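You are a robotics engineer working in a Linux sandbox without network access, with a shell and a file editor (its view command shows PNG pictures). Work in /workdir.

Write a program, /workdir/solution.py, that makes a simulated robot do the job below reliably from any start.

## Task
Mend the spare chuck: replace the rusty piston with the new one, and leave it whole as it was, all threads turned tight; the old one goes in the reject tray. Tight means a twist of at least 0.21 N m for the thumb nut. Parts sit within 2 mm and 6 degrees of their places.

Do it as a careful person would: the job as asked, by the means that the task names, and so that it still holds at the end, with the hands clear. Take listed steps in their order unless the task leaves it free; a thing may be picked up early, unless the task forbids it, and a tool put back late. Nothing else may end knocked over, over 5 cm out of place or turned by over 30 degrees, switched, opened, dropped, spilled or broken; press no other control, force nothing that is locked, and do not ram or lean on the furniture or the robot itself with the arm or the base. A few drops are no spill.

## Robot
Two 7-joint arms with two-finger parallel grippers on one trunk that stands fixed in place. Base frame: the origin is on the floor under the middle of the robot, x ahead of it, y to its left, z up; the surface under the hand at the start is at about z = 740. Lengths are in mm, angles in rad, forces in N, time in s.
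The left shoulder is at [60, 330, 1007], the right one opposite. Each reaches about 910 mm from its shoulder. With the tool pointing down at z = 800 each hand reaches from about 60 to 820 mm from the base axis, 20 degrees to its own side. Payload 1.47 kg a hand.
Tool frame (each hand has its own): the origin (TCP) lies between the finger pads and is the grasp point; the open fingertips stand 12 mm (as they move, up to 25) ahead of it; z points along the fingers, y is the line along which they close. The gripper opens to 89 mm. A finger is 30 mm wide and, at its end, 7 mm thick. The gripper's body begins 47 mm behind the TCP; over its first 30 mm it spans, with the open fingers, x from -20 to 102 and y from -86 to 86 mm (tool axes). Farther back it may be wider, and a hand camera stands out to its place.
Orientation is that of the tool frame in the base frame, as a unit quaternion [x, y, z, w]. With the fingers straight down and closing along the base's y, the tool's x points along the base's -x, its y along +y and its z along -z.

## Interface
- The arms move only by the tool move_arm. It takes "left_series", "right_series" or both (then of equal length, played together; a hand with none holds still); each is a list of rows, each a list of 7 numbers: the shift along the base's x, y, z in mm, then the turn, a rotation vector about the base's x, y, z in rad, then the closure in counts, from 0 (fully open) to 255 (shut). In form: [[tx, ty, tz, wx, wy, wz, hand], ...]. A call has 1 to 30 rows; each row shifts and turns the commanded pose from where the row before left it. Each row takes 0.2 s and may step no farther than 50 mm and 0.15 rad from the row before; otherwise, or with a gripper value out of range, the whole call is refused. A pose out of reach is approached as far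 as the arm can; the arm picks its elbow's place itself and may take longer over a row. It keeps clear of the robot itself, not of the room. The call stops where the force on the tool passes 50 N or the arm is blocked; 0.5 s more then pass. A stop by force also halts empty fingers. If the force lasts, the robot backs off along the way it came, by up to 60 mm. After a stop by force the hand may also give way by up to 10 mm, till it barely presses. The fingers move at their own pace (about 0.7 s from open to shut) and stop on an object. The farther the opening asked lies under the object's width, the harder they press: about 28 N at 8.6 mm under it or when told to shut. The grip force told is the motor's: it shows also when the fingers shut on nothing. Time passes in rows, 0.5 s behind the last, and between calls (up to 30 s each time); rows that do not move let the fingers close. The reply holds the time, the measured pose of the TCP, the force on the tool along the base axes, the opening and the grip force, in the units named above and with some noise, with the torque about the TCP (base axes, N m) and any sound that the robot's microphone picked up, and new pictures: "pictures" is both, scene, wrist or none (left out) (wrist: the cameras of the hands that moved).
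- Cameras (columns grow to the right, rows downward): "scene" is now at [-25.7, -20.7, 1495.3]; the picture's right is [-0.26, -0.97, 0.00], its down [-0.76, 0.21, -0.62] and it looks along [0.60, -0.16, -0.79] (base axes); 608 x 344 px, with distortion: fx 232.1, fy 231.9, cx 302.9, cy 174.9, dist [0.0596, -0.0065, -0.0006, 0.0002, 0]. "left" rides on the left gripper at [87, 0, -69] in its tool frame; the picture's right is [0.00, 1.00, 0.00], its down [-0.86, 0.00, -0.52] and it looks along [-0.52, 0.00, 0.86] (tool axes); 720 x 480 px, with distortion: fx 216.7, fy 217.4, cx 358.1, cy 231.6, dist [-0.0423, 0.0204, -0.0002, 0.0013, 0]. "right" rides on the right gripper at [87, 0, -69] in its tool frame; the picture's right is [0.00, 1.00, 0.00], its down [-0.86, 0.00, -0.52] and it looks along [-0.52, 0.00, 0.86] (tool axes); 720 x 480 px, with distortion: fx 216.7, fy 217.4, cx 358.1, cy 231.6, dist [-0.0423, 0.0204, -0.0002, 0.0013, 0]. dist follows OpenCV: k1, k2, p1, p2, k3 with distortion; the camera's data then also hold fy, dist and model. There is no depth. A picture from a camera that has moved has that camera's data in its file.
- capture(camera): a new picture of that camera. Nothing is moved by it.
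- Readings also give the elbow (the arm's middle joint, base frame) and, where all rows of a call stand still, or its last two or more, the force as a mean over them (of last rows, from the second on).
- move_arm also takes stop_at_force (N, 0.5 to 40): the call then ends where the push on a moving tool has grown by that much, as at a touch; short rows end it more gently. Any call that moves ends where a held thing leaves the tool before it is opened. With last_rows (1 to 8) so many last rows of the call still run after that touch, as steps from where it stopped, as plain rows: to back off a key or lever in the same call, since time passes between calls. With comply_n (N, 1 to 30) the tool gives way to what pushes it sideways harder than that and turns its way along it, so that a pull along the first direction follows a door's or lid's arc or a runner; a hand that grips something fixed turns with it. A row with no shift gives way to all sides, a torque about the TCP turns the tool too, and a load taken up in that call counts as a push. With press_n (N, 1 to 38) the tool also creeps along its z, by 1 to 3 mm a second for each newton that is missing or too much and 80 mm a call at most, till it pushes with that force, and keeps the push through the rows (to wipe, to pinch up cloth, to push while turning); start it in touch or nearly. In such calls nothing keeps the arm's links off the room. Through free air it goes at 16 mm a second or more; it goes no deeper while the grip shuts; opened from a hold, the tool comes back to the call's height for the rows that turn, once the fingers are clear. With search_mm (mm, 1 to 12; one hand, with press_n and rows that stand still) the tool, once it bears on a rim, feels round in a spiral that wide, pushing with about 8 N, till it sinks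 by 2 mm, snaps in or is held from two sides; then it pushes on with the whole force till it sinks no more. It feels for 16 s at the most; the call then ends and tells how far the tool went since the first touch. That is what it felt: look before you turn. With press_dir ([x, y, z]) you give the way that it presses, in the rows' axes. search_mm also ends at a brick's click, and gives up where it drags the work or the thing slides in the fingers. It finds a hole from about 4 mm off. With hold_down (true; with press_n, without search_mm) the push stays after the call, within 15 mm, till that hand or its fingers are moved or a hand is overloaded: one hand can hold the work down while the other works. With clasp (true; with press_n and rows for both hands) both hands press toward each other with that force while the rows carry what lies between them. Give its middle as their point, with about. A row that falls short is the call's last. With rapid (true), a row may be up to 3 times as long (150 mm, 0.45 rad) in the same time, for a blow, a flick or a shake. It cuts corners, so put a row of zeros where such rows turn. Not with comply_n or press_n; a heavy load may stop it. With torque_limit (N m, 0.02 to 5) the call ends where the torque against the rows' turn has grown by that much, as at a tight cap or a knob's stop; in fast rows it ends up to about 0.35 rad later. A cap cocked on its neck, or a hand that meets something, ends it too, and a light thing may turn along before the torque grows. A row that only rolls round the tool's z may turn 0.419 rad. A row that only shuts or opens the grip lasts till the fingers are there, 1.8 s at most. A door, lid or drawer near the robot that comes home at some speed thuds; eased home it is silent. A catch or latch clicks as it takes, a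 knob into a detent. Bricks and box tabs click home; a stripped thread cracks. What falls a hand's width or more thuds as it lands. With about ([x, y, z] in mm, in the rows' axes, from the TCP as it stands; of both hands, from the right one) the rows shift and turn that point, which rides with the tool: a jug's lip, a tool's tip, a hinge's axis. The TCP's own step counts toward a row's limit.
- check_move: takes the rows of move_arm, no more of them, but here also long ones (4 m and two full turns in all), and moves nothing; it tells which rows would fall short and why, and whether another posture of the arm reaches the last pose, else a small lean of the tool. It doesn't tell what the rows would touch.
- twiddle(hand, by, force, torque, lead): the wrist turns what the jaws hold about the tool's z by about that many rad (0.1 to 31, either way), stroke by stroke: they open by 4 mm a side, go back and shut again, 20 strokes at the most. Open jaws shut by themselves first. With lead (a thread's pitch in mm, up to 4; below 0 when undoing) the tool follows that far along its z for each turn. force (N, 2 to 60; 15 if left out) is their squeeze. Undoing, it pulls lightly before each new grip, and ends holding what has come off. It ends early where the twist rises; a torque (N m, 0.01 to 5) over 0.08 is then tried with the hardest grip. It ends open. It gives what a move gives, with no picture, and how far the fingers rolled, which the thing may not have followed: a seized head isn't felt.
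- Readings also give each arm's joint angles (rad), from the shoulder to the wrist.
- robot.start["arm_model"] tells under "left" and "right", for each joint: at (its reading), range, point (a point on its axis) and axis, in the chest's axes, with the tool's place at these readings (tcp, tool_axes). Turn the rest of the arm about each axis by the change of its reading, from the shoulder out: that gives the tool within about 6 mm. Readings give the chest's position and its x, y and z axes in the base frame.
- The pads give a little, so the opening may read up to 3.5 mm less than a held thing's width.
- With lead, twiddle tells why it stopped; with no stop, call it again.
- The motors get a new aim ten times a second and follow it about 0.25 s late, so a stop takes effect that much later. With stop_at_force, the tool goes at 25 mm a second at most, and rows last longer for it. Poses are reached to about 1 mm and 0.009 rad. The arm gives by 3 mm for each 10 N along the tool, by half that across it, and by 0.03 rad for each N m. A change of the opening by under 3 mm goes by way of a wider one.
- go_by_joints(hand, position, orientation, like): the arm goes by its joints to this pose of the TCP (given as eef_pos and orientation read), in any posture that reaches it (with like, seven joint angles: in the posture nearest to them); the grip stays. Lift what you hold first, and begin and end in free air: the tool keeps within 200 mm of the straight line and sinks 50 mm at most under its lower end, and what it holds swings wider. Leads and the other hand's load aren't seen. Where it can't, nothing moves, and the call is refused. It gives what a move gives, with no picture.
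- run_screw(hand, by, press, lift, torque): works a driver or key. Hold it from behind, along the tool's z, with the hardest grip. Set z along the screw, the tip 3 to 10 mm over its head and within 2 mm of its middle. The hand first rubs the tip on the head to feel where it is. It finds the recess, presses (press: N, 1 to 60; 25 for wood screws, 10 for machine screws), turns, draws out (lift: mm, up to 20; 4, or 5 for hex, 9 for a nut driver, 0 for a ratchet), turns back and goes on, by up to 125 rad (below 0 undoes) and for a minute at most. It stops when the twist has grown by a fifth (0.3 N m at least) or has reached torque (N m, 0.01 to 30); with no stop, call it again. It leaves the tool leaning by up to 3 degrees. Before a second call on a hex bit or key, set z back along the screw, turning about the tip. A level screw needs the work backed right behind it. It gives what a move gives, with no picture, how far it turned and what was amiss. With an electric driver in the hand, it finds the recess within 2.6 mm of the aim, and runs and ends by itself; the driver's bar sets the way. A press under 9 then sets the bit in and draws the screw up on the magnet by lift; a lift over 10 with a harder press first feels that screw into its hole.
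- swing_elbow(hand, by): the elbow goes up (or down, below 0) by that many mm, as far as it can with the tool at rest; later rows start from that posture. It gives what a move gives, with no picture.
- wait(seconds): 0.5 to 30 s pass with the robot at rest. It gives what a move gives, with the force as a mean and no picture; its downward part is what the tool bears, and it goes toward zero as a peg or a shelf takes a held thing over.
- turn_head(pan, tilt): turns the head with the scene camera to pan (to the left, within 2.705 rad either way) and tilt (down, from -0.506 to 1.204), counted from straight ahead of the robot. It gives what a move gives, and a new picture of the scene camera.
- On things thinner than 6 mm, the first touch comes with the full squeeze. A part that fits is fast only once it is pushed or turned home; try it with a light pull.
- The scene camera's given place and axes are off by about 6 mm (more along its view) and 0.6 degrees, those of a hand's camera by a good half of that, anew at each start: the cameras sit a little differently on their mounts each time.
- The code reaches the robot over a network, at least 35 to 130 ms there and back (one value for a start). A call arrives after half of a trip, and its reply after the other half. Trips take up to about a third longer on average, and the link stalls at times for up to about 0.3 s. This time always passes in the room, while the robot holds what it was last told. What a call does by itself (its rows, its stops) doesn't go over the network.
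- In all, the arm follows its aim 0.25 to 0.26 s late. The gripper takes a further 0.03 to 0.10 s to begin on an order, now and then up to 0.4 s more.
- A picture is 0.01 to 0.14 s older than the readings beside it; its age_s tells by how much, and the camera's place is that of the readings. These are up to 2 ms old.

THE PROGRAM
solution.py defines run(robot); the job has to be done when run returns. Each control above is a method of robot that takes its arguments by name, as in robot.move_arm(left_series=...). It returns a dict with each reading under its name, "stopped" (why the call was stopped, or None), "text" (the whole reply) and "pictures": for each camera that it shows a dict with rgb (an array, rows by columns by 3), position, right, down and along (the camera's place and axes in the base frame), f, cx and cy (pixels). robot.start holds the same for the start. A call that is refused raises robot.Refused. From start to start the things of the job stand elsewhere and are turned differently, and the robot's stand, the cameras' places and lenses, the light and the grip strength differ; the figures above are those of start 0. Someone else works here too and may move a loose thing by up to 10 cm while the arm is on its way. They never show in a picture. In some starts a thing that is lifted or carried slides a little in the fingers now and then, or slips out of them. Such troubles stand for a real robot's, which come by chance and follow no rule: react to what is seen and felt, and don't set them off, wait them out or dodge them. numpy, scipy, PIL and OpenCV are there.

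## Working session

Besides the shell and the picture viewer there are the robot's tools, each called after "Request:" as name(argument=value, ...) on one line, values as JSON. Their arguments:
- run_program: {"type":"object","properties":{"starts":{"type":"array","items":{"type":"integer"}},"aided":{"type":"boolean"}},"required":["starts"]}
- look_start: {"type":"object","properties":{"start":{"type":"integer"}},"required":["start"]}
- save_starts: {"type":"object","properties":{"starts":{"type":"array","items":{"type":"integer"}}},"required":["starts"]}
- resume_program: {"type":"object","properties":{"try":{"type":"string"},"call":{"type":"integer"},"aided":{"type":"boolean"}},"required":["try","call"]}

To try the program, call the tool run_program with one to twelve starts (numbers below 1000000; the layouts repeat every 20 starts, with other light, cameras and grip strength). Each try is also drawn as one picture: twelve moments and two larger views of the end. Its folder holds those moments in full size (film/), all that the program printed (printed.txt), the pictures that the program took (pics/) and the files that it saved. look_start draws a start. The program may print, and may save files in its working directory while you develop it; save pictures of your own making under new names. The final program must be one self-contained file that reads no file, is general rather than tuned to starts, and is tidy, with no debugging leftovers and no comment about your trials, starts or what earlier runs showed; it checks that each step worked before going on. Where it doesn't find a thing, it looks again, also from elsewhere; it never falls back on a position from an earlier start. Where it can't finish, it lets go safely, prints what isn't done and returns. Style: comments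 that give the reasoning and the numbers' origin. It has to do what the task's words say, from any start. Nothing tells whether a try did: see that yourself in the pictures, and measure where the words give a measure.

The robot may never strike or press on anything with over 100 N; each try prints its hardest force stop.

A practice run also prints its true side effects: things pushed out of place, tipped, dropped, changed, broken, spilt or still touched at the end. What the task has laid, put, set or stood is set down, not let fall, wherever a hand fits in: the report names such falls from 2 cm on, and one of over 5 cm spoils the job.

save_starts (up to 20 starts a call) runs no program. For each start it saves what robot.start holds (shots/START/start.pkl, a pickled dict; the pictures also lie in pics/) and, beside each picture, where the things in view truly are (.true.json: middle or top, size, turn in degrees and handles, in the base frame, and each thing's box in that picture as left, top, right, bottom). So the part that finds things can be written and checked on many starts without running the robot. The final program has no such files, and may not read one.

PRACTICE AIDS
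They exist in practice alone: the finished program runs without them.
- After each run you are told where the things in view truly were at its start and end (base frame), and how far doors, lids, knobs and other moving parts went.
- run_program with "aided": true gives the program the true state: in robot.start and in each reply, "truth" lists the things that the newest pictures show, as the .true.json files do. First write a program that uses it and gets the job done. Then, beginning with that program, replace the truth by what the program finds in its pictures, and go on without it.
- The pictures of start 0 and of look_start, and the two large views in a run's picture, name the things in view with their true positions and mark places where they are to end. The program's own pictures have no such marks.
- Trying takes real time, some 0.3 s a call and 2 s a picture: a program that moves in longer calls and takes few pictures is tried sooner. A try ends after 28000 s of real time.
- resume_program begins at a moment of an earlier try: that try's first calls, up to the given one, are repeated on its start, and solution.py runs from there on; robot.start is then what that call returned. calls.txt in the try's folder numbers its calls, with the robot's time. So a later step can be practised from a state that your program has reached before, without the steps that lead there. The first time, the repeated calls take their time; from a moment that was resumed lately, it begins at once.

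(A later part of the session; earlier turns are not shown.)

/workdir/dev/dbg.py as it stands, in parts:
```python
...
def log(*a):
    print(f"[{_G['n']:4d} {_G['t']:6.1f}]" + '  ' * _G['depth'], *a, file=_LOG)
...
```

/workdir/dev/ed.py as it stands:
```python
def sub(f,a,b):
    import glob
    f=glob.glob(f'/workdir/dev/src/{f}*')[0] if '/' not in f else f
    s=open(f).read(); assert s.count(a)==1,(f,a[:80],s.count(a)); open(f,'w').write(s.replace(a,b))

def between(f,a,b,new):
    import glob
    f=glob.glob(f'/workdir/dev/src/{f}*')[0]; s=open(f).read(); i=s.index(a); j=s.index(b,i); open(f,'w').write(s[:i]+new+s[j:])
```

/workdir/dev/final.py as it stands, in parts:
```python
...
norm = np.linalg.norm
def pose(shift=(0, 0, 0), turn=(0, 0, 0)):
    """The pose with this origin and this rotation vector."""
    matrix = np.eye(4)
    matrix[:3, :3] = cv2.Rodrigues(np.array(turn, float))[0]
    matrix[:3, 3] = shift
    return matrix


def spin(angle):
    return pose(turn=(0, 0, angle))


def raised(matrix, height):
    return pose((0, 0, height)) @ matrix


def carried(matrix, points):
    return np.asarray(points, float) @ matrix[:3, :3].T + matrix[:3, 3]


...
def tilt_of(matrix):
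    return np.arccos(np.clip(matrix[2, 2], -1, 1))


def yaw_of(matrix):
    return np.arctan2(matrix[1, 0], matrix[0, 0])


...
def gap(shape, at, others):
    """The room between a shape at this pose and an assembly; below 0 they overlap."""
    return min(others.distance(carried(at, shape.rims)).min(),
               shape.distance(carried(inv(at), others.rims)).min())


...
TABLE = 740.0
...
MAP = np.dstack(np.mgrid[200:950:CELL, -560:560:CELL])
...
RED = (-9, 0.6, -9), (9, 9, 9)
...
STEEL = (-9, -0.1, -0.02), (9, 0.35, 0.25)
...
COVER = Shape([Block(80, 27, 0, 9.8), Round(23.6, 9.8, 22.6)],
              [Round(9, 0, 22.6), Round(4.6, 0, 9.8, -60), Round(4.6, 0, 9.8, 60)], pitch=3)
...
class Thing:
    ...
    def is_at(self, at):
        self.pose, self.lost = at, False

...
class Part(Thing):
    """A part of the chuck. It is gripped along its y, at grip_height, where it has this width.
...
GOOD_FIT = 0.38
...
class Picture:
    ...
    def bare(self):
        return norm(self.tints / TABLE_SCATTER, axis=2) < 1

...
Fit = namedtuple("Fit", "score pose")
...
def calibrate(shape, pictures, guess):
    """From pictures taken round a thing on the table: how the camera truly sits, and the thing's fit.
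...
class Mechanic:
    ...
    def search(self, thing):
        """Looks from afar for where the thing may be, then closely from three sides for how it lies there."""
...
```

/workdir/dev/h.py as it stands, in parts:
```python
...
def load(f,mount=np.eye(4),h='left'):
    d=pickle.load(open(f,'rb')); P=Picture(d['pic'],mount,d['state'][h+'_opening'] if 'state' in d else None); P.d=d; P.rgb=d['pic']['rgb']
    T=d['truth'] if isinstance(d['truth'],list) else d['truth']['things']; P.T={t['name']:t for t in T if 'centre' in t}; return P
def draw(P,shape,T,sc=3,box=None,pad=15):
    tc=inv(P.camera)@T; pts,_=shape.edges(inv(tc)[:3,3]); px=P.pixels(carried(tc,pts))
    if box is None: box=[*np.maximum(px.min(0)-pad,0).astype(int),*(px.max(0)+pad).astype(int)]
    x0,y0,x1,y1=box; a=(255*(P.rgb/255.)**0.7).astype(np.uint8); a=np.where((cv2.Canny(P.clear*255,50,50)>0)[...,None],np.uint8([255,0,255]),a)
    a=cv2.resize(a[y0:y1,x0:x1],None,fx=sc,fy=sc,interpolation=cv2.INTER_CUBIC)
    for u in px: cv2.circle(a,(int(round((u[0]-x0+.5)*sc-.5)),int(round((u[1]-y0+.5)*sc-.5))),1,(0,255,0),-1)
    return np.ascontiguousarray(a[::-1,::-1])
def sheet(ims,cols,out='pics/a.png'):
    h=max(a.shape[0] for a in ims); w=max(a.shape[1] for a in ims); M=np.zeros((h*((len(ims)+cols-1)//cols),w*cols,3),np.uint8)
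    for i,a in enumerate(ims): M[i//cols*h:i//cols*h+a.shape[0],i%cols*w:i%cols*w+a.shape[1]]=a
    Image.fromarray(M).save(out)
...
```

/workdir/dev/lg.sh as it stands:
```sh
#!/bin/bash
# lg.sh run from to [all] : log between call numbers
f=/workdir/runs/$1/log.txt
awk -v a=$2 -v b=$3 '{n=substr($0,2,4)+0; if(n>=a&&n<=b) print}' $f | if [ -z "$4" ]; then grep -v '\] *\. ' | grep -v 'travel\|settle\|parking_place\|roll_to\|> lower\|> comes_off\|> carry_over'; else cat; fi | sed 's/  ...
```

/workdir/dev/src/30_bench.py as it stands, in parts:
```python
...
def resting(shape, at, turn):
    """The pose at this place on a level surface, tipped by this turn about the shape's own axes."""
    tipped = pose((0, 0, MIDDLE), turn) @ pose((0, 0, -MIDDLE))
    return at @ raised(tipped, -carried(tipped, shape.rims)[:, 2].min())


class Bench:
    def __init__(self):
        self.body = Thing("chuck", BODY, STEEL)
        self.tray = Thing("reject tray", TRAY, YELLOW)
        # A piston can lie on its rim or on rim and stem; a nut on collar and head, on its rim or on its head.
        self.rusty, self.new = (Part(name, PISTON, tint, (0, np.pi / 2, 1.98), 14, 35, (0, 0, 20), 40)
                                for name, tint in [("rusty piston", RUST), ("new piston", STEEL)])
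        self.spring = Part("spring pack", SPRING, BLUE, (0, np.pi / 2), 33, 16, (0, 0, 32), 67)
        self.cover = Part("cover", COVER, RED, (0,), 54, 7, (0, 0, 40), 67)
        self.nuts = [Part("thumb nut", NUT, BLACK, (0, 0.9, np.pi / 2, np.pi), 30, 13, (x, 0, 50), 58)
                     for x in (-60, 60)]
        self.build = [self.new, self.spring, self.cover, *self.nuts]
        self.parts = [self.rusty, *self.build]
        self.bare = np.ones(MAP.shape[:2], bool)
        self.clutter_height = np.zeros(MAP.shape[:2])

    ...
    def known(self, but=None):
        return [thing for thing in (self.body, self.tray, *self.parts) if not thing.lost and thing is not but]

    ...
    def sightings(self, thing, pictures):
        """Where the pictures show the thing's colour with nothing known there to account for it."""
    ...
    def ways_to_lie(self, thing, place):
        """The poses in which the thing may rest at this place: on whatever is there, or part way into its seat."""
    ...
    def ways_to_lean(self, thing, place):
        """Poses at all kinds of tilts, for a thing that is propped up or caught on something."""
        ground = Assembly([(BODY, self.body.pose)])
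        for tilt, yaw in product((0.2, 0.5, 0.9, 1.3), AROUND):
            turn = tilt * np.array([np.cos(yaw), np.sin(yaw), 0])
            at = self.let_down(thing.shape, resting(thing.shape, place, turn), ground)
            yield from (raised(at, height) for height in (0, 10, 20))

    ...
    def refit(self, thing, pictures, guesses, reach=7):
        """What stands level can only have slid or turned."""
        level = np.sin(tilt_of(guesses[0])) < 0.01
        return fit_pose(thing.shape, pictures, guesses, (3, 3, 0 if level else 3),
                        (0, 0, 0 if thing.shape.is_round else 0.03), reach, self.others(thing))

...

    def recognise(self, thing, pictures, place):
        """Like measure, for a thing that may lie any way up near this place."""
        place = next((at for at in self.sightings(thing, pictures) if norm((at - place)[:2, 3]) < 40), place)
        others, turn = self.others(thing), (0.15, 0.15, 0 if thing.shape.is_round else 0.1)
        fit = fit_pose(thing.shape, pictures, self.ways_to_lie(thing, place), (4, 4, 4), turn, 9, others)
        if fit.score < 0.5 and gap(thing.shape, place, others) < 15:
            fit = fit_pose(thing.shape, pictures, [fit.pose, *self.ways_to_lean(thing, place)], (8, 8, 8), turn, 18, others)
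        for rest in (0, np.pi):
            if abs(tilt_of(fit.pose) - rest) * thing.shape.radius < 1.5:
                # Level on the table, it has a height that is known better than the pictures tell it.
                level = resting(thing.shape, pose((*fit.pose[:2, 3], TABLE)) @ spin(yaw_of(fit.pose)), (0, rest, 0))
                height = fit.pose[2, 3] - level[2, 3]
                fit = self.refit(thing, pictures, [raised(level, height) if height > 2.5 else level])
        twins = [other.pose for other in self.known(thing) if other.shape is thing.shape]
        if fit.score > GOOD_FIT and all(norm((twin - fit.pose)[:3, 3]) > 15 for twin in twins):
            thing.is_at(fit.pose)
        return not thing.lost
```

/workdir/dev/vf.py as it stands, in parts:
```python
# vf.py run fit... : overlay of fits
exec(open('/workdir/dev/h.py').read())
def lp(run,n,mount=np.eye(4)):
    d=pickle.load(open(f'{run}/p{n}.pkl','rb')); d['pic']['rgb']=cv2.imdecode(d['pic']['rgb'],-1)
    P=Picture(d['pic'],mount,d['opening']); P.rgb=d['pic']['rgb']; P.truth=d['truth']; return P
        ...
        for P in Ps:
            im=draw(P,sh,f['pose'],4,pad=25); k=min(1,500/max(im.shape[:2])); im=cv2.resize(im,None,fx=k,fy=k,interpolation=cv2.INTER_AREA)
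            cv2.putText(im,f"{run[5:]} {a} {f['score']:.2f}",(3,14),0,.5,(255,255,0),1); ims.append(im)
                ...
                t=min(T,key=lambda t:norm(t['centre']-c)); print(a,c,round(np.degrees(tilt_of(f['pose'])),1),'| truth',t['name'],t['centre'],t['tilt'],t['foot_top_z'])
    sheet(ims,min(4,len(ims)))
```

```bash
cd /workdir && W=230 dev/lg.sh 018_start22 178 265 | cut -c1-230; W=200 dev/lg.sh 018_start22 180 185 all | grep '\. [lr]'
```

```text
[ 182 370.1] FIT43 COVER 1 [pic43] 1 score 0.55 (560.0,99.7,780.0 tilt 0.0 yaw -90.1) moved [ 0.16 -0.05 -0. ] | chuck cov err [-0. -0.3 0.3] tilt 0
[ 183 372.3] > park 
[ 185 375.8] SETBACK the cover slipped out of the fingers
[ 185 375.8] > recover 
[ 187 377.7] > search cover
[ 193 390.1] < sightings cover [pic44,pic45,pic46] = [(890.0,177.5,740.0 tilt 0.0 yaw 65.0),(615.0,90.0,740.0 tilt 0.0 yaw 75.0)] 
[ 199 401.4] < sightings cover [pic47,pic48,pic49] = [(570.0,97.5,740.0 tilt 0.0 yaw 95.0),(862.5,140.0,740.0 tilt 0.0 yaw 70.0),(567.5,202.5,740.0 tilt 0.0 yaw 90.0),..4] 
[ 199 401.4] FIT44 COVER 1 [pic47,pic48,pic49] 1 score 0.07 (613.5,90.1,778.1 tilt 3.8 yaw 75.9) moved [-0.32 1.43 -1.85] | chuck cov err [ 40.1 -9.3 -14.6] tilt 29
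[ 199 401.4] FIT45 COVER 1 [pic47,pic48,pic49] 97 score 0.18 (625.6,84.9,803.8 tilt 44.9 yaw 78.8) moved [ -3.08 -14.28 24.9 ] | chuck cov err [ 45.1 -12.4 7.8] tilt 29
[ 199 401.4] < recognise cover [pic47,pic48,pic49] (615.0,90.0,740.0 tilt 0.0 yaw 75.0) = False cpu 17.1
[ 205 428.5] < sightings cover [pic50,pic51,pic52] = [(572.5,100.0,740.0 tilt 0.0 yaw 95.0),(555.0,202.5,740.0 tilt 0.0 yaw 95.0)] 
[ 205 428.5] FIT46 COVER 1 [pic50,pic51,pic52] 1 score 0.06 (504.7,66.7,797.1 tilt 4.3 yaw 1.1) moved [ 1.41 1.32 -0.85] | rusty pis err [-55.3 -34.1 24.4] tilt 0
[ 205 428.5] FIT47 COVER 1 [pic50,pic51,pic52] 97 score 0.16 (493.4,62.5,821.5 tilt 75.5 yaw -10.6) moved [-11.37 -2.17 24.57] | rusty pis err [-55.7 -38.4 40.3] tilt 0
[ 205 428.5] < recognise cover [pic50,pic51,pic52] (503.3,65.4,740.0 tilt 0.0 yaw 0.0) = False cpu 15.8
[ 211 459.6] < sightings cover [pic53,pic54,pic55] = [(565.0,100.0,740.0 tilt 0.0 yaw 90.0),(527.5,2.5,740.0 tilt 0.0 yaw 25.0),(825.0,112.5,740.0 tilt 0.0 yaw 80.0)] 
[ 211 459.6] FIT48 COVER 1 [pic53,pic54,pic55] 1 score 0.08 (889.8,176.3,736.7 tilt 10.7 yaw 70.0) moved [-1.19 -0.36 -3.35] | leaflet err [ 73.8 52.4 -125.2] tilt 0
[ 211 459.6] < recognise cover [pic53,pic54,pic55] (890.0,177.5,740.0 tilt 0.0 yaw 65.0) = False 
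[ 217 474.5] < sightings cover [pic56,pic57,pic58] = [(632.5,77.5,740.0 tilt 0.0 yaw 90.0),(560.0,152.5,740.0 tilt 0.0 yaw 0.0)] 
[ 223 486.5] < sightings cover [pic59,pic60,pic61] = [(567.5,100.0,740.0 tilt 0.0 yaw 95.0),(855.0,150.0,740.0 tilt 0.0 yaw 65.0),(565.0,205.0,740.0 tilt 0.0 yaw 90.0)] 
[ 223 486.5] FIT49 COVER 1 [pic59,pic60,pic61] 1 score 0.05 (632.9,78.8,741.7 tilt 9.0 yaw 90.0) moved [ 1.34 -0.37 1.7 ] | disc spri err [ 71.1 -21.1 -30.1] tilt 0
[ 223 486.5] FIT50 COVER 1 [pic59,pic60,pic61] 97 score 0.24 (635.7,89.5,779.6 tilt 59.0 yaw 97.0) moved [10.36 -8.75 37.12] | chuck cov err [ 53.1 -10.4 -18.5] tilt 29
[ 223 486.5] < recognise cover [pic59,pic60,pic61] (632.5,77.5,740.0 tilt 0.0 yaw 90.0) = False cpu 15.6
[ 229 512.1] < sightings cover [pic62,pic63,pic64] = [(570.0,105.0,740.0 tilt 0.0 yaw 90.0),(890.0,105.0,740.0 tilt 0.0 yaw 60.0),(582.5,0.0,740.0 tilt 0.0 yaw 90.0)] 
[ 229 512.1] FIT51 COVER 1 [pic62,pic63,pic64] 1 score 0.08 (564.6,153.6,779.7 tilt 3.3 yaw 2.0) moved [ 4.56 1.09 -0.26] | rusty pis err [ 4.1 53.1 7. ] tilt 0
[ 229 512.1] FIT52 COVER 1 [pic62,pic63,pic64] 97 score 0.17 (549.6,152.1,847.2 tilt 52.7 yaw -5.6) moved [-12.34 1.82 68.03] | chuck cov err [-14.5 52.4 50.1] tilt 29
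[ 229 512.1] < recognise cover [pic62,pic63,pic64] (560.0,152.5,740.0 tilt 0.0 yaw 0.0) = False cpu 15.6
[ 235 538.0] < sightings cover [pic65,pic66,pic67] = [(572.5,100.0,740.0 tilt 0.0 yaw 95.0),(557.5,205.0,740.0 tilt 0.0 yaw 90.0)] 
[ 235 538.0] FIT53 COVER 1 [pic65,pic66,pic67] 1 score 0.07 (505.2,66.3,798.0 tilt 0.8 yaw 1.1) moved [ 1.94 0.92 -0.04] | rusty pis err [-54.8 -33.5 25.3] tilt 0
[ 235 538.0] FIT54 COVER 1 [pic65,pic66,pic67] 97 score 0.15 (494.0,62.7,821.1 tilt 75.8 yaw -12.0) moved [-11.2 -3.75 23.08] | rusty pis err [-55.1 -38.3 39.8] tilt 0
[ 235 538.0] < recognise cover [pic65,pic66,pic67] (503.3,65.4,740.0 tilt 0.0 yaw 0.0) = False cpu 17.0
[ 241 567.8] < sightings cover [pic68,pic69,pic70] = [(915.0,225.0,740.0 tilt 0.0 yaw 50.0),(637.5,130.0,740.0 tilt 0.0 yaw 90.0),(570.0,50.0,740.0 tilt 0.0 yaw 0.0)] 
[ 247 579.8] < sightings cover [pic71,pic72,pic73] = [(567.5,105.0,740.0 tilt 0.0 yaw 90.0),(572.5,210.0,740.0 tilt 0.0 yaw 85.0)] 
[ 247 579.8] FIT55 COVER 1 [pic71,pic72,pic73] 1 score 0.12 (570.7,46.6,798.9 tilt 3.3 yaw 0.6) moved [ 0.67 -3.42 0.88] | chuck cov err [ -2.1 -54. 6.2] tilt 29
[ 247 579.8] FIT56 COVER 1 [pic71,pic72,pic73] 97 score 0.26 (579.4,46.2,848.2 tilt 51.6 yaw 0.5) moved [ 7.83 2.25 49.47] | chuck cov err [ -2.4 -54.5 51.3] tilt 29
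[ 247 579.8] < recognise cover [pic71,pic72,pic73] (570.0,50.0,740.0 tilt 0.0 yaw 0.0) = False cpu 16.9
[ 253 606.6] < sightings cover [pic74,pic75,pic76] = [(570.0,100.0,740.0 tilt 0.0 yaw 95.0),(557.5,205.0,740.0 tilt 0.0 yaw 95.0)] 
[ 253 606.6] FIT57 COVER 1 [pic74,pic75,pic76] 1 score 0.07 (504.1,66.2,798.1 tilt 0.9 yaw 1.0) moved [0.8 0.82 0.12] | rusty pis err [-56. -33.9 25.4] tilt 0
[ 253 606.6] FIT58 COVER 1 [pic74,pic75,pic76] 97 score 0.15 (493.6,63.9,821.1 tilt 76.3 yaw -9.4) moved [-10.3 -1.86 23.1 ] | rusty pis err [-55.5 -37. 39.8] tilt 0
[ 253 606.6] < recognise cover [pic74,pic75,pic76] (503.3,65.4,740.0 tilt 0.0 yaw 0.0) = False cpu 17.2
[ 259 636.4] < sightings cover [pic77,pic78,pic79] = [(535.0,117.5,740.0 tilt 0.0 yaw 40.0),(542.5,10.0,740.0 tilt 0.0 yaw 50.0),(820.0,92.5,740.0 tilt 0.0 yaw 85.0)] 
[ 259 636.4] FIT59 COVER 1 [pic77,pic78,pic79] 1 score 0.07 (917.7,225.3,744.5 tilt 4.5 yaw 47.3) moved [ 1.99 -1.83 4.48] | leaflet err [ 100.5 102.5 -117.3] tilt 0
[ 259 636.4] < recognise cover [pic77,pic78,pic79] (915.0,225.0,740.0 tilt 0.0 yaw 50.0) = False 
[ 265 647.4] < sightings cover [pic80,pic81,pic82] = [(567.5,90.0,740.0 tilt 0.0 yaw 95.0),(860.0,137.5,740.0 tilt 0.0 yaw 70.0),(565.0,195.0,740.0 tilt 0.0 yaw 90.0),..4] 
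[ 265 647.4] FIT60 COVER 1 [pic80,pic81,pic82] 1 score 0.07 (631.9,131.6,737.2 tilt 3.7 yaw 91.8) moved [ 1.63 5.62 -2.82] | disc spri err [ 71.9 32.4 -34.5] tilt 0
[ 265 647.4] FIT61 COVER 1 [pic80,pic81,pic82] 97 score 0.22 (604.6,138.0,740.2 tilt 91.4 yaw 89.7) moved [ 7.06 27.01 3.45] | disc spri err [ 55.9 38. -43.1] tilt 0
[ 265 647.4] < recognise cover [pic80,pic81,pic82] (637.5,130.0,740.0 tilt 0.0 yaw 90.0) = False cpu 15.3
[ 265 647.4] SETBACK the cover is nowhere to be seen
[ 265 647.4] Traceback (most recent call last):
[ 180 368.1] . l 1 [-0.35 0.24 -0.14 -0. -0. -0. ] -> [560.1, 99.6, 804.1] F [0.7, -0.4, 0.6] M [0.03, 0.06, 0.0] op 67.9 0.0 J7 2.096 [0.2 0.5 0.2] 
[ 181 369.1] . l 1 [0. 0. 0. 0. 0. 0.] -> [560.0, 99.4, 804.2] F [-0.08, 0.16, 0.25] M [-0.1, 0.04, -0.01] op 53.8 27.9 J7 2.098 [0.2 0.5 0.2] 
[ 182 370.1] . l 2 [0. 0. 0. 0. 0. 0.] {'pictures': 'wrist'} -> [560.1, 99.3, 804.1] F [-0.08, 0.02, 0.65] M [0.46, 0.12, 0.09] op 53.8 28.2 J7 2.096 [0.2 0.5 0.2] 
[ 183 372.3] . l 8 [ 0. 0. 30. 0. 0. 0.] {'stop_at_force': 20} -> [561.0, 99.0, 835.5] F [-0.7, -0.5, -2.4] M [0.01, 0.01, 0.0] op 53.8 28.1 J7 2.084 [0.2 0.4 0.2] 
[ 184 374.4] . l 16 [-180.86 -109.39 -16.4 0. 0. 0. ] -> [501.9, 62.5, 848.6] F [-1.6, -1.5, -0.9] M [0.13, -0.09, -0.01] op 41.5 0.2 J7 2.182 [0.3 0.3 0.2] stopped in row 7 (left hand): the held thin
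[ 185 375.8] . l 4 [0. 0. 0. 0. 0. 0.] -> [503.4, 65.0, 848.5] F [-0.17, -0.08, -0.1] M [0.01, 0.01, 0.01] op 41.5 0.0 J7 2.182 [0.3 0.3 0.2] 
```

```bash
cd /workdir && grep -n "SETBACK\|FORCED" runs/018_start31/log.txt | cut -c1-140 | head -16; cat dev/h.py; python3 - <<'E'
import pickle
d=pickle.load(open('runs/018_start31/p60.pkl','rb')); T=d['truth']; print(type(T)); 
for t in (T if isinstance(T,list) else T['things']): print(t)
E
```

```text
230:[ 118  247.7]         FORCED DROP thumb nut row 3 [-66.4   34.05  70.42]
234:[ 121  252.1]         SETBACK the thumb nut slipped out of the fingers
290:[ 149  294.9]         FORCED DROP cover row 15 [ 60.79 199.49  55.  ]
294:[ 152  301.6]         SETBACK the cover slipped out of the fingers
384:[ 197  373.5]       SETBACK the rusty piston slipped out of the fingers
475:[ 241  457.8]     SETBACK the rusty piston needs another grip
495:[ 249  470.9]       SETBACK the rusty piston could not be set down quite upright
626:[ 311  584.0]         FORCED DROP new piston row 13 [106.31  33.7   75.  ]
630:[ 314  590.5]         SETBACK the new piston slipped out of the fingers
683:[ 341  629.3]         FORCED DROP new piston row 12 [-0.09  0.03 75.  ]
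687:[ 344  635.7]         SETBACK the new piston slipped out of the fingers
888:[ 445  880.6]     SETBACK the hand did not get where it was sent
895:[ 448  883.6]     SETBACK the hand did not get where it was sent
902:[ 451  886.4]     SETBACK the hand did not get where it was sent
909:[ 454  889.2]     SETBACK the hand did not get where it was sent
916:[ 457  892.0]     SETBACK the hand did not get where it was sent
import sys,pickle,glob,time,json
for f in sorted(glob.glob('/workdir/dev/src/*.py')): exec(compile(open(f).read(),f,'exec'))
from PIL import Image
np.set_printoptions(precision=2,suppress=True,linewidth=160)
def load(f,mount=np.eye(4),h='left'):
    d=pickle.load(open(f,'rb')); P=Picture(d['pic'],mount,d['state'][h+'_opening'] if 'state' in d else None); P.d=d; P.rgb=d['pic']['rgb']
    T=d['truth'] if isinstance(d['truth'],list) else d['truth']['things']; P.T={t['name']:t for t in T if 'centre' in t}; return P
def draw(P,shape,T,sc=3,box=None,pad=15):
    tc=inv(P.camera)@T; pts,_=shape.edges(inv(tc)[:3,3]); px=P.pixels(carried(tc,pts))
    if box is None: box=[*np.maximum(px.min(0)-pad,0).astype(int),*(px.max(0)+pad).astype(int)]
    x0,y0,x1,y1=box; a=(255*(P.rgb/255.)**0.7).astype(np.uint8); a=np.where((cv2.Canny(P.clear*255,50,50)>0)[...,None],np.uint8([255,0,255]),a)
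    a=cv2.resize(a[y0:y1,x0:x1],None,fx=sc,fy=sc,interpolation=cv2.INTER_CUBIC)
    for u in px: cv2.circle(a,(int(round((u[0]-x0+.5)*sc-.5)),int(round((u[1]-y0+.5)*sc-.5))),1,(0,255,0),-1)
    return np.ascontiguousarray(a[::-1,::-1])
def sheet(ims,cols,out='pics/a.png'):
    h=max(a.shape[0] for a in ims); w=max(a.shape[1] for a in ims); M=np.zeros((h*((len(ims)+cols-1)//cols),w*cols,3),np.uint8)
    for i,a in enumerate(ims): M[i//cols*h:i//cols*h+a.shape[0],i%cols*w:i%cols*w+a.shape[1]]=a
    Image.fromarray(M).save(out)
def truth(s):
    T={}
    for f in glob.glob(f'shots/{s%20}/pics/*.true.json'):
        for t in json.load(open(f))['things']:
            if 'centre' in t: T[t['name']]=np.array(t['centre'])
    return T
<class 'list'>
{'name': 'new piston', 'centre': [524.0, 317.0, 764.0], 'size': [44.0, 44.0, 47.0], 'yaw': -102.0, 'tilt': 0, 'foot_top_z': [740.0, 787.0]}
{'name': 'disc spring pack', 'centre': [501.0, 109.0, 751.0], 'size': [33.0, 33.0, 22.0], 'yaw': -90.0, 'tilt': 0, 'foot_top_z': [740.0, 762.0]}
{'name': 'chuck cover', 'centre': [411.0, 109.0, 751.0], 'size': [160.0, 54.0, 23.0], 'yaw': -90.0, 'tilt': 0, 'foot_top_z': [740.0, 763.0]}
{'name': 'thumb nut', 'centre': [491.0, 40.0, 749.0], 'size': [30.0, 30.0, 19.0], 'yaw': 172.0, 'tilt': 0, 'foot_top_z': [740.0, 759.0]}
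{'name': 'thumb nut', 'centre': [461.0, -26.0, 749.0], 'size': [30.0, 30.0, 19.0], 'yaw': 1.0, 'tilt': 180, 'foot_top_z': [740.0, 759.0]}
{'name': 'rusty piston', 'centre': [585.0, -201.0, 818.0], 'size': [44.0, 44.0, 47.0], 'yaw': -137.0, 'tilt': 0, 'foot_top_z': [794.0, 841.0]}
{'name': 'reject tray', 'top': [585.0, -200.0, 744.0], 'size': [140.0, 100.0], 'yaw': -90.0}
{'name': 'reject tray', 'centre': [585.0, -200.0, 752.0], 'size': [150.0, 110.0, 25.0], 'yaw': -90.0, 'tilt': 0, 'foot_top_z': [740.0, 765.0]}
{'name': 'leaflet', 'centre': [767.0, 99.0, 873.0], 'size': [420.0, 193.0, 265.0], 'yaw': -87.0, 'tilt': 0, 'foot_top_z': [740.0, 1005.0]}
{'name': 'spring clamp', 'centre': [960.0, -421.0, 752.0], 'size': [152.0, 43.0, 23.0], 'yaw': 70.0, 'tilt': 1, 'foot_top_z': [739.0, 766.0], 'handles': [[968.0, -463.0, 751.0]]}
```

```bash
cd /workdir && W=210 dev/lg.sh 018_start31 344 364 | cut -c1-210; W=210 dev/lg.sh 018_start31 436 448 all | grep '\. [lr]\|sight\|go_by' | cut -c1-250; grep -n "^\[ 44[5-8].*\. l" runs/018_start31/log.txt | cut -c170-420
```

```text
[ 344 635.7] SETBACK the new piston slipped out of the fingers
[ 344 635.7] > recover 
[ 346 637.8] > search new piston
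[ 352 650.2] < sightings new piston [pic80,pic81,pic82] = [(947.5,-415.0,740.0 tilt 0.0 yaw 0.0),(690.0,-95.0,740.0 tilt 0.0 yaw 0.0),(672.5,282.5,740.0 tilt 0.0 yaw 0.0),..5] 
[ 358 660.8] < sightings new piston [pic83,pic84,pic85] = [(252.5,-107.5,740.0 tilt 0.0 yaw 0.0),(695.0,-95.0,740.0 tilt 0.0 yaw 0.0),(710.0,395.0,740.0 tilt 0.0 yaw 0.0),..5] 
[ 358 660.8] FIT99 PISTON 1 [pic83,pic84,pic85] 23 score 0.30 (609.3,49.4,770.2 tilt 5.4 yaw 89.9) moved [ 0.63 -0.57 11.01] | new pisto err [ 11.3 -14.4 -10.7] tilt 0
[ 358 660.8] FIT100 PISTON 1 [pic83,pic84,pic85] 97 score 0.31 (615.1,49.7,762.3 tilt 18.9 yaw -1.6) moved [ 0.09 -6.46 -7.38] | new pisto err [ 7.6 -14. -19.7] tilt 0
[ 358 660.8] < recognise new piston [pic83,pic84,pic85] (608.6,50.0,740.0 tilt 0.0 yaw 0.0) = False cpu 12.8
[ 364 683.9] < sightings new piston [pic86,pic87,pic88] = [(255.0,-122.5,740.0 tilt 0.0 yaw 0.0),(255.0,-322.5,740.0 tilt 0.0 yaw 0.0),(757.5,170.0,740.0 tilt 0.0 yaw 0.0),..7] 
[ 364 683.9] FIT101 PISTON 1 [pic86,pic87,pic88] 17 score 0.00 (947.5,-415.0,740.0 tilt 0.0 yaw 0.0) moved [0. 0. 0.] | rusty pis err [ 362.5 -215. -3.8] tilt 0
[ 364 683.9] FIT102 PISTON 1 [pic86,pic87,pic88] 1 score 0.00 (947.5,-415.0,740.0 tilt 0.0 yaw 0.0) moved [0. 0. 0.] | rusty pis err [ 362.5 -215. -3.8] tilt 0
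[ 364 683.9] < recognise new piston [pic86,pic87,pic88] (947.5,-415.0,740.0 tilt 0.0 yaw 0.0) = False 
[ 436 858.5] . l 2 [0. 0. 0. 0. 0. 0.] {'pictures': 'wrist'} -> [232.5, -190.2, 859.7] F [0.18, -0.13, -0.25] M [0.02, -0.01, -0.02] op 88.5 0.0 J7 -1.904 [0.5 0.5 0.8] 
[ 436 858.5] < sightings new piston [pic122,pic123,pic124] = [(475.0,30.0,740.0 tilt 0.0 yaw 0.0),(227.5,-390.0,740.0 tilt 0.0 yaw 0.0),(225.0,47.5,740.0 tilt 0.0 yaw 0.0)] 
[ 437 863.8] . l 14 [386.25 140.26 0.3 0. -0. 0.66] -> [618.3, -49.1, 858.8] F [-0.7, 0.8, -0.2] M [0.01, 0.02, -0.03] op 88.5 0.0 J7 -2.012 [0.3 0.9 0.5] 
[ 438 864.8] . l 2 [0. 0. 0. 0. 0. 0.] {'pictures': 'wrist'} -> [618.0, -49.4, 859.2] F [0.08, 0.13, 0.18] M [-0.01, 0.0, -0.01] op 88.5 0.1 J7 -2.012 [0.3 0.9 0.5] 
[ 439 867.4] . l 10 [ 0.75 -0.54 0.8 -0. -0.01 2.2 ] -> [618.7, -50.2, 860.6] F [1.4, -0.4, -0.8] M [-0.02, 0.0, 0.01] op 88.5 0.0 J7 0.049 [0.5 0.8 0.1] 
[ 440 868.3] . l 2 [0. 0. 0. 0. 0. 0.] {'pictures': 'wrist'} -> [618.7, -50.1, 860.6] F [-0.18, 0.02, 0.05] M [-0.03, 0.02, 0.0] op 88.5 0.2 J7 0.049 [0.5 0.8 0.1] 
[ 441 871.0] . l 10 [ 0.05 0.16 -0.6 -0. -0.01 2.2 ] -> [619.2, -49.2, 859.9] F [-0.4, -0.3, -0.1] M [-0.01, 0.01, -0.01] op 88.5 0.2 J7 2.103 [ 0.7 0.9 -0.3] 
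[ 442 871.9] . l 2 [0. 0. 0. 0. 0. 0.] {'pictures': 'wrist'} -> [619.2, -49.2, 860.0] F [-0.08, -0.11, 0.15] M [-0.01, 0.02, 0.05] op 88.5 0.0 J7 2.101 [ 0.7 0.9 -0.3] 
[ 442 871.9] < sightings new piston [pic125,pic126,pic127] = [(947.5,-397.5,740.0 tilt 0.0 yaw 0.0),(710.0,442.5,740.0 tilt 0.0 yaw 0.0),(817.5,-157.5,740.0 tilt 0.0 yaw 0.0),..5] 
[ 443 877.5] . l 16 [-419.2 -253.3 0. -0.01 0. -0.75] -> [200.3, -302.5, 860.0] F [-0.2, -0.1, 0.5] M [-0.01, -0.01, 0.01] op 88.5 0.1 J7 2.19 [ 1.4 0.7 -0. ] 
[ 444 878.4] . l 2 [0. 0. 0. 0. 0. 0.] {'pictures': 'wrist'} -> [200.4, -302.4, 859.7] F [0.05, -0.06, 0.14] M [0.03, 0.0, 0.0] op 88.5 0.0 J7 2.19 [ 1.4 0.7 -0. ] 
[ 445 880.6] . l 10 [-0.4 -0.1 0.3 0. -0. -2.21] -> [201.1, -302.4, 859.7] F [0.4, 0.2, 0.6] M [-0.05, 0.01, -0.02] op 88.5 0.0 J7 0.522 [1.2 0.7 0.3] 
[ 446 881.4] . l 1 [0. 0. 0. 0. 0. 0.] -> [200.9, -302.8, 859.9] F [-0.07, 0.15, 0.01] M [-0.01, 0.03, -0.01] op 88.5 0.1 J7 0.524 [1.2 0.7 0.3] 
[ 447 882.2] . l 1 [0. 0. 0. 0. 0. 0.] -> [200.9, -302.7, 859.9] F [0.26, 0.15, -0.33] M [0.04, 0.02, 0.03] op 88.5 0.1 J7 0.524 [1.2 0.7 0.3] 
[ 448 883.6] . l 27 [337.73 482.66 120.1 0.01 0. -1.81] -> [200.9, -302.7, 859.9] F [-0.8, 0.2, -0.1] M [-0.01, -0.03, -0.01] op 88.5 0.0 J7 0.524 [1.2 0.7 0.3] 
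  


 0.7 0.3]  
```

```bash
cd /workdir && for r in 25 32 33; do echo == $r; grep -n "FIT.*\(PISTON\|COVER\) 1 \[pic[0-9]*,\|no hand\|FORCED" runs/018_start$r/log.txt | sed 's/  */ /g' | cut -c1-200 | tail -9; done
```

```text
== 25
707:[ 363 709.0] FIT76 PISTON 1 [pic81,pic82,pic83] 17 score 0.22 (547.8,81.0,765.0 tilt 94.3 yaw 0.6) moved [10.33 0.98 3.99] | rusty pis err [-4.3 4.5 8.2] tilt 114
708:[ 363 709.0] FIT77 PISTON 1 [pic81,pic82,pic83] 97 score 0.33 (551.4,82.2,768.8 tilt 115.0 yaw 7.5) moved [-3.53 -1.15 -3.89] | rusty pis err [ 2.3 -0.1 4. ] tilt 114
720:[ 369 731.0] FIT78 PISTON 1 [pic84,pic85,pic86] 17 score 0.25 (533.5,75.0,758.5 tilt 84.6 yaw 43.7) moved [-4.05 -4.99 -2.46] | rusty pis err [21.5 14.6 5.7] tilt 114
721:[ 369 731.0] FIT79 PISTON 1 [pic84,pic85,pic86] 97 score 0.41 (539.1,80.0,759.0 tilt 68.0 yaw 38.2) moved [ 0.25 -0.15 7.54] | rusty pis err [28.8 14.7 12.7] tilt 114
768:[ 394 786.4] FIT81 PISTON 1 [pic91,pic92,pic93] 17 score 0.22 (544.9,87.8,765.4 tilt 97.7 yaw 44.4) moved [7.35 7.75 4.43] | rusty pis err [-0.8 -4.2 7.3] tilt 114
769:[ 394 786.4] FIT82 PISTON 1 [pic91,pic92,pic93] 97 score 0.52 (549.0,85.5,764.7 tilt 116.9 yaw 38.5) moved [ 0.92 4.45 -1.35] | rusty pis err [ 1.6 -0. -0.8] tilt 114
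774:[ 394 786.4] SETBACK no hand can get at the rusty piston
801: raise Setback(f"no hand can get at the {part.name}")
806:<run_path>._Abort: no hand can get at the rusty piston
== 32
477:[ 243 437.2] FORCED DROP cover row 13 [ 5.24 54.48 85. ]
506:[ 260 468.8] FIT78 COVER 1 [pic43,pic44,pic45] 1 score 0.70 (531.8,9.7,750.0 tilt 9.5 yaw 94.0) moved [ 2.2 0.72 -8.06] | chuck cov err [-0.6 0.7 0.2] tilt 10
511:[ 260 468.8] SETBACK no hand can get at the cover
536:[ 274 508.0] FIT79 COVER 1 [pic49,pic50,pic51] 1 score 0.67 (531.8,9.7,750.1 tilt 9.6 yaw 94.0) moved [ 2.25 0.69 -8.04] | chuck cov err [-0.6 0.7 0.2] tilt 10
541:[ 274 508.0] SETBACK no hand can get at the cover
566:[ 288 546.9] FIT80 COVER 1 [pic55,pic56,pic57] 1 score 0.69 (531.7,9.7,750.1 tilt 9.7 yaw 94.0) moved [ 2.23 0.76 -7.99] | chuck cov err [-0.6 0.7 0.2] tilt 10
571:[ 288 546.9] SETBACK no hand can get at the cover
598: raise Setback(f"no hand can get at the {part.name}")
603:<run_path>._Abort: no hand can get at the cover
== 33
782:[ 397 734.3] FORCED DROP cover row 11 [-4.37 10.51 84.41]
811:[ 414 766.0] FIT110 COVER 1 [pic89,pic90,pic91] 1 score 0.53 (563.3,40.5,754.3 tilt 4.8 yaw 112.6) moved [ 0.21 -0.91 -4.76] | chuck cov err [ 0.1 1.4 12.6] tilt 175
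816:[ 414 766.0] SETBACK no hand can get at the cover
841:[ 428 807.9] FIT111 COVER 1 [pic95,pic96,pic97] 1 score 0.52 (563.2,40.2,754.5 tilt 4.6 yaw 112.6) moved [-0.04 -0.77 -4.57] | chuck cov err [ 0. 1.1 12.8] tilt 175
846:[ 428 807.9] SETBACK no hand can get at the cover
871:[ 442 850.2] FIT112 COVER 1 [pic101,pic102,pic103] 1 score 0.55 (563.4,40.6,754.5 tilt 4.8 yaw 112.5) moved [ 0.24 -0.99 -4.56] | chuck cov err [ 0.2 1.5 12.8] tilt 175
876:[ 442 850.2] SETBACK no hand can get at the cover
903: raise Setback(f"no hand can get at the {part.name}")
908:<run_path>._Abort: no hand can get at the cover
```

```bash
cd /workdir && sed -i 's/pad=25); k=min(1,500/pad=int(os.environ.get("PAD",25))); k=min(1,400/; s/^exec(open/import os\nexec(open/' dev/vf.py && sed -i 's/sheet(ims,min(4,len(ims)))/sheet(ims,min(int(os.environ.get("COLS",3)),len(ims)))/' dev/vf.py && PAD=60 python3 dev/vf.py 018_start25 82 018_start32 78 018_start33 110
```

```text
82 [530.6   75.96 754.17] 116.9 | truth rusty piston [529.0, 76.0, 755.0] 114 [721.0, 788.0]
78 [533.39  10.65 761.19] 9.5 | truth chuck cover [534.0, 10.0, 761.0] 10 [740.0, 782.0]
110 [563.08  41.43 765.6 ] 4.8 | truth chuck cover [563.0, 40.0, 753.0] 175 [735.0, 771.0]
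```

View /workdir/pics/a.png

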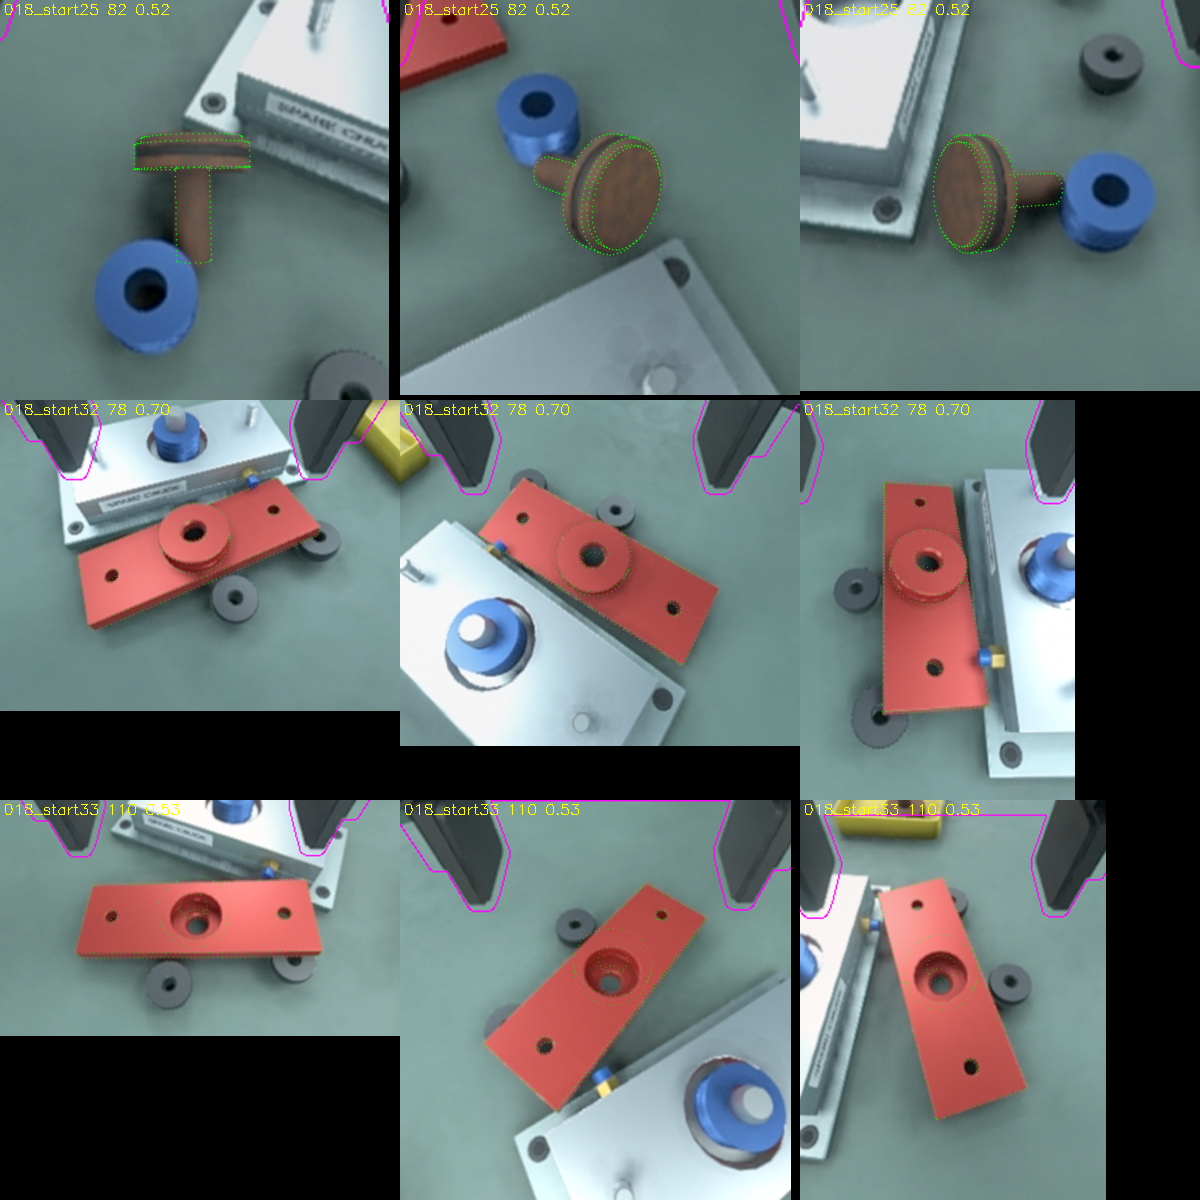

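```bash
cd /workdir && cat > dev/mkcases.py <<'E'
# collects all recognise calls of aided runs into dev/cases.pkl
import re,glob,pickle,numpy as np
cases=[]
for run in sorted(glob.glob('runs/0[1-9][0-9]_start*')):
    try: L=open(run+'/log.txt').read().split('\n'); F=pickle.load(open(run+'/fits.pkl','rb'))
    except Exception: continue
    body=None; seen=[]
    for l in L:
        m=re.search(r'< calibrate.*fit \S+ \((\S+),(\S+),740.0 tilt \S+ yaw (\S+)\)',l)
        if m: body=[float(x) for x in m.groups()]
        m=re.search(r'< recognise (.*) \[pic(\d+),pic(\d+),pic(\d+)\] \((\S+),(\S+),740.0 tilt \S+ yaw (\S+)\) = (\w+)',l)
        if not m or not body: continue
        name,pics,place=m[1],[int(m[i]) for i in (2,3,4)],[float(m[i]) for i in (5,6,7)]
        mount=[f['pics'][0][1] for f in F if f['pics'][0][0]==pics[0]]
        if not mount: continue
        T=[]
        for p in pics[::-1]:
            t=pickle.load(open(f'{run}/p{p}.pkl','rb'))['truth'] or []
            for a in (t if isinstance(t,list) else t['things']):
                if 'centre' in a and not any(a['name']==b['name'] and np.linalg.norm(np.subtract(a['centre'],b['centre']))<12 for b in T): T.append(a)
        own=sorted([t for t in T if name in t['name']],key=lambda t:np.linalg.norm(np.subtract(t['centre'][:2],place[:2])))
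        if not T: continue
        d=np.linalg.norm(np.subtract(own[0]['centre'][:2],place[:2])) if own else 999
        key=(name,tuple(np.round(np.array(place[:2])/8)),tuple(np.round(np.array(own[0]['centre'])/3)) if own else 0)
        if key in seen: continue
        seen.append(key)
        cases.append(dict(run=run,name=name,pics=pics,place=place,body=body,mount=mount[0],T=T,own=own[0] if own else None,d=d,old=m[8]=='True'))
pickle.dump(cases,open('dev/cases.pkl','wb'))
import collections
print(len(cases),collections.Counter((c['name'],c['d']<90,c['old']) for c in cases))
E
python3 dev/mkcases.py
```

```text
206 Counter({('thumb nut', np.True_, True): 34, ('cover', np.False_, False): 34, ('cover', np.True_, True): 19, ('rusty piston', np.True_, True): 19, ('spring pack', np.False_, False): 16, ('spring pack', np.True_, True): 16, ('cover', np.True_, False): 15, ('new piston', np.True_, True): 13, ('thumb nut', np.False_, False): 13, ('new piston', np.False_, False): 11, ('spring pack', np.True_, False): 7, ('thumb nut', np.True_, False): 6, ('rusty piston', np.True_, False): 1, ('spring pack', np.False_, True): 1, ('new piston', np.True_, False): 1})
```

```bash
cd /workdir && cp -r dev/src dev/src_018 && cat > dev/t28.py <<'E'
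# regression of recognise: t28.py part-of-n n [filter expr]
import sys; args=sys.argv[1:]; sys.argv=['x']
exec(open('dev/vf.py').read().split("if __name__")[0])
cv2.setNumThreads(1)
C=pickle.load(open('dev/cases.pkl','rb'))
def build(c):
    b=Bench(); x,y,yaw=c['body']; b.body.is_at(pose((x,y,740))@spin(np.radians(yaw))); b.tray.is_at(pose((-25,-250,0))@b.body.pose)
    b.clutter_height[MAP[...,0]>x+100]=100; b.bare[0]=False
    th=next(p for p in b.parts if p.name==c['name']); free=[p for p in b.parts if p is not th]
    nuts=[t for t in c['T'] if 'nut' in t['name'] and t is not c['own']]
    if c['name']=='thumb nut':
        near=lambda xy: min(b.nuts,key=lambda n:norm((b.body.pose@n.seat)[:2,3]-xy))
        th=near(c['place'][:2])
        if nuts and nuts[0]['centre'][2]>795 and near(nuts[0]['centre'][:2]) is th: th=next(n for n in b.nuts if n is not th)
        free=[p for p in b.parts if p is not th]
    for t in c['T']:
        ps=[p for p in free if p.name in t['name'] and p.lost]
        if t is c['own'] or not ps or t['tilt']>3: continue
        p=min(ps,key=lambda n:norm((b.body.pose@n.seat)[:2,3]-t['centre'][:2]))
        p.is_at(pose((*t['centre'][:2],t['foot_top_z'][0]))@spin(np.radians(t['yaw'])))
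    return b,th,[lp(c['run'],n,c['mount']) for n in c['pics']],pose((*c['place'][:2],740))@spin(np.radians(c['place'][2]))
if __name__=='__main__':
  sel=[(i,c) for i,c in enumerate(C) if eval(args[2],dict(c=c,i=i))]
  for i,c in sel[int(args[0])::int(args[1])]:
    b,th,Ps,place=build(c); _f=fit_pose; sc=[]; t=time.process_time()
    def fit_pose(*a,**k):
        r=_f(*a,**k); sc.append(r); return r
    ok=b.recognise(th,Ps,place); fit_pose=_f
    f=next(r for r in sc[::-1] if r.pose is th.pose) if ok else max(sc,key=lambda r:r.score)
    o=c['own'] or dict(centre=0,tilt=-99); err=norm(carried(f.pose,(0,0,th.shape.height/2))-o['centre']); ti=np.degrees(tilt_of(f.pose))
    right=err<4.5 and (abs(ti-o['tilt'])<8 or th is b.spring and abs(180-ti-o['tilt'])<8)
    v=('GOOD' if right else 'WRONG') if ok else ('MISS' if c['d']<90 else 'none')
    print(v,i,c['run'][5:],c['name'],f"d {c['d']:.0f} old {c['old']} score {f.score:.2f} err {err:.1f} tilt {ti:.0f}/{o['tilt']} n {len(sc)} {time.process_time()-t:.0f}s",flush=True)
E
python3 - <<'E'
exec(open('/workdir/dev/ed.py').read())
s=open('/workdir/dev/src/30_bench.py').read()
i=s.index("    def recognise(")
s=s[:i]+'''    def guesses_near(self, thing, pictures, place):
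        """Sets of poses to try, the likeliest first, each with the reach in pixels that its spacing calls for."""
        places = [at for at in self.sightings(thing, pictures) if norm((at - place)[:2, 3]) < 90][:2] + [place]
        for at in places:
            yield self.ways_to_lie(thing, at), 9
        if gap(thing.shape, places[0], self.others(thing)) < 15:
            yield self.ways_to_lean(thing, places[0]), 18
        if thing.tint is STEEL:
            # Its colour doesn't stand out from the chuck's, so it is looked for all over that.
            spots = [self.body.pose @ pose((x, y, 0)) for x in range(-70, 71, 14) for y in range(-28, 29, 14)]
            for at in sorted(spots, key=lambda at: norm((at - place)[:2, 3])):
                if norm((at - place)[:2, 3]) < 60:
                    yield self.ways_to_lie(thing, at), 9

    def recognise(self, thing, pictures, place):
        """Like measure, for a thing that may lie any way up near this place."""
        others, turn = self.others(thing), (0.15, 0.15, 0 if thing.shape.is_round else 0.1)

        def ranked(guesses, reach):
            fits = [fit_pose(thing.shape, pictures, [at], [reach * 0.45] * 3, turn, reach, others) for at in guesses]
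            return sorted((fit for fit in fits if carried(fit.pose, thing.shape.rims)[:, 2].min() > TABLE - 4),
                          key=lambda fit: -fit.score)
        fit = Fit(0, place)
        for guesses, reach in self.guesses_near(thing, pictures, place):
            # A fit doesn't stray far from its guess, so the best ones go on from where they got.
            fit = max([fit, *ranked([at for _, at in ranked(guesses, reach)[:3]], 9)], key=lambda fit: fit.score)
            if fit.score > 0.5:
                break
        for rest in (0, np.pi):
            if abs(tilt_of(fit.pose) - rest) * thing.shape.radius < 1.5:
                # Level on the table, it has a height that is known better than the pictures tell it.
                level = resting(thing.shape, pose((*fit.pose[:2, 3], TABLE)) @ spin(yaw_of(fit.pose)), (0, rest, 0))
                height = fit.pose[2, 3] - level[2, 3]
                fit = self.refit(thing, pictures, [raised(level, height) if height > 2.5 else level])
        twins = [other.pose for other in self.known(thing) if other.shape is thing.shape]
        if fit.score > GOOD_FIT and all(norm((twin - fit.pose)[:3, 3]) > 15 for twin in twins):
            thing.is_at(fit.pose)
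        return not thing.lost


'''
open('/workdir/dev/src/30_bench.py','w').write(s)
sub('30','Part("cover", COVER, RED, (0,), 54','Part("cover", COVER, RED, (0, np.pi), 54')
E
export OMP_NUM_THREADS=1 OPENBLAS_NUM_THREADS=1
for k in 0 1; do timeout 570 python3 dev/t28.py $k 2 "c['d']<90" > /tmp/r$k.txt 2>&1 & done; wait; cat /tmp/r[01].txt | cut -d' ' -f1 | sort | uniq -c; cat /tmp/r[01].txt | grep -v '^GOOD'
```

```text
    126 GOOD
      1 MISS
      4 WRONG
WRONG 97 017_start2 rusty piston d 6 old True score 0.39 err 8.4 tilt 0/0 n 152 13s
MISS 141 018_start22 cover d 71 old False score 0.37 err 1.8 tilt 24/29 n 113 15s
WRONG 143 018_start23 thumb nut d 7 old True score 0.51 err 7.7 tilt 43/136 n 141 9s
WRONG 123 018_start21 rusty piston d 6 old True score 0.50 err 7.9 tilt 0/0 n 27 2s
WRONG 156 018_start25 rusty piston d 5 old True score 0.45 err 5.3 tilt 5/0 n 151 14s
```

```bash
cd /workdir && cat > dev/t29.py <<'E'
import sys; ids=[int(a) for a in sys.argv[1:]]; sys.argv=['x']
exec(open('dev/t28.py').read().split("\nif __name__=='__main__':\n  sel")[0])
ims=[]
for i in ids:
    c=C[i]; b,th,Ps,place=build(c); ok=b.recognise(th,Ps,place); at=th.pose if ok else place
    print(i,ok,c['own'],carried(at,(0,0,th.shape.height/2)),c['body'])
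    for P in Ps:
        im=draw(P,th.shape,at,4,pad=25); k=min(1,300/max(im.shape[:2])); ims.append(cv2.resize(im,None,fx=k,fy=k,interpolation=cv2.INTER_AREA))
sheet(ims,3 if len(ids)<3 else 6)
E
python3 dev/t29.py 97 123 156 143; cat /tmp/r[01].txt | awk '{print $(NF)}' | sort -n | tail -4 | xargs;  cat /tmp/r[01].txt | grep GOOD | sed 's/.*score //' | sort -n | head -12 | xargs
```

```text
97 True {'name': 'rusty piston', 'centre': [560.0, 100.0, 784.0], 'size': [44.0, 44.0, 47.0], 'yaw': -90.0, 'tilt': 0, 'foot_top_z': [760.0, 807.0]} [559.28  99.26 792.34] [559.4, 99.9, 90.0]
123 True {'name': 'rusty piston', 'centre': [560.0, 50.0, 784.0], 'size': [44.0, 44.0, 47.0], 'yaw': -91.0, 'tilt': 0, 'foot_top_z': [760.0, 807.0]} [560.25  49.69 791.91] [559.8, 49.9, 89.9]
156 True {'name': 'rusty piston', 'centre': [610.0, -1.0, 784.0], 'size': [44.0, 44.0, 47.0], 'yaw': -90.0, 'tilt': 0, 'foot_top_z': [760.0, 807.0]} [610.27  -0.61 789.3 ] [609.9, -0.7, 89.9]
143 True {'name': 'thumb nut', 'centre': [619.0, 69.0, 807.0], 'size': [30.0, 30.0, 19.0], 'yaw': 161.0, 'tilt': 136, 'foot_top_z': [785.0, 828.0]} [618.45  73.93 801.16] [610.3, 99.4, 90.2]
15s 15s 22s 79s
0.45 err 1.3 tilt 0/0 n 1000 79s 0.45 err 1.5 tilt 0/0 n 27 2s 0.48 err 3.0 tilt 0/0 n 148 8s 0.49 err 1.8 tilt 110/114 n 139 14s 0.50 err 0.8 tilt 0/0 n 27 3s 0.50 err 1.7 tilt 110/114 n 139 14s 0.51 err 1.0 tilt 0/0 n 27 2s 0.51 err 2.4 tilt 110/114 n 20 2s 0.53 err 0.8 tilt 56/54 n 151 14s 0.54 err 2.3 tilt 6/0 n 21 1s 0.55 err 0.8 tilt 0/0 n 25 1s 0.55 err 1.0 tilt 101/99 n 20 2s
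```

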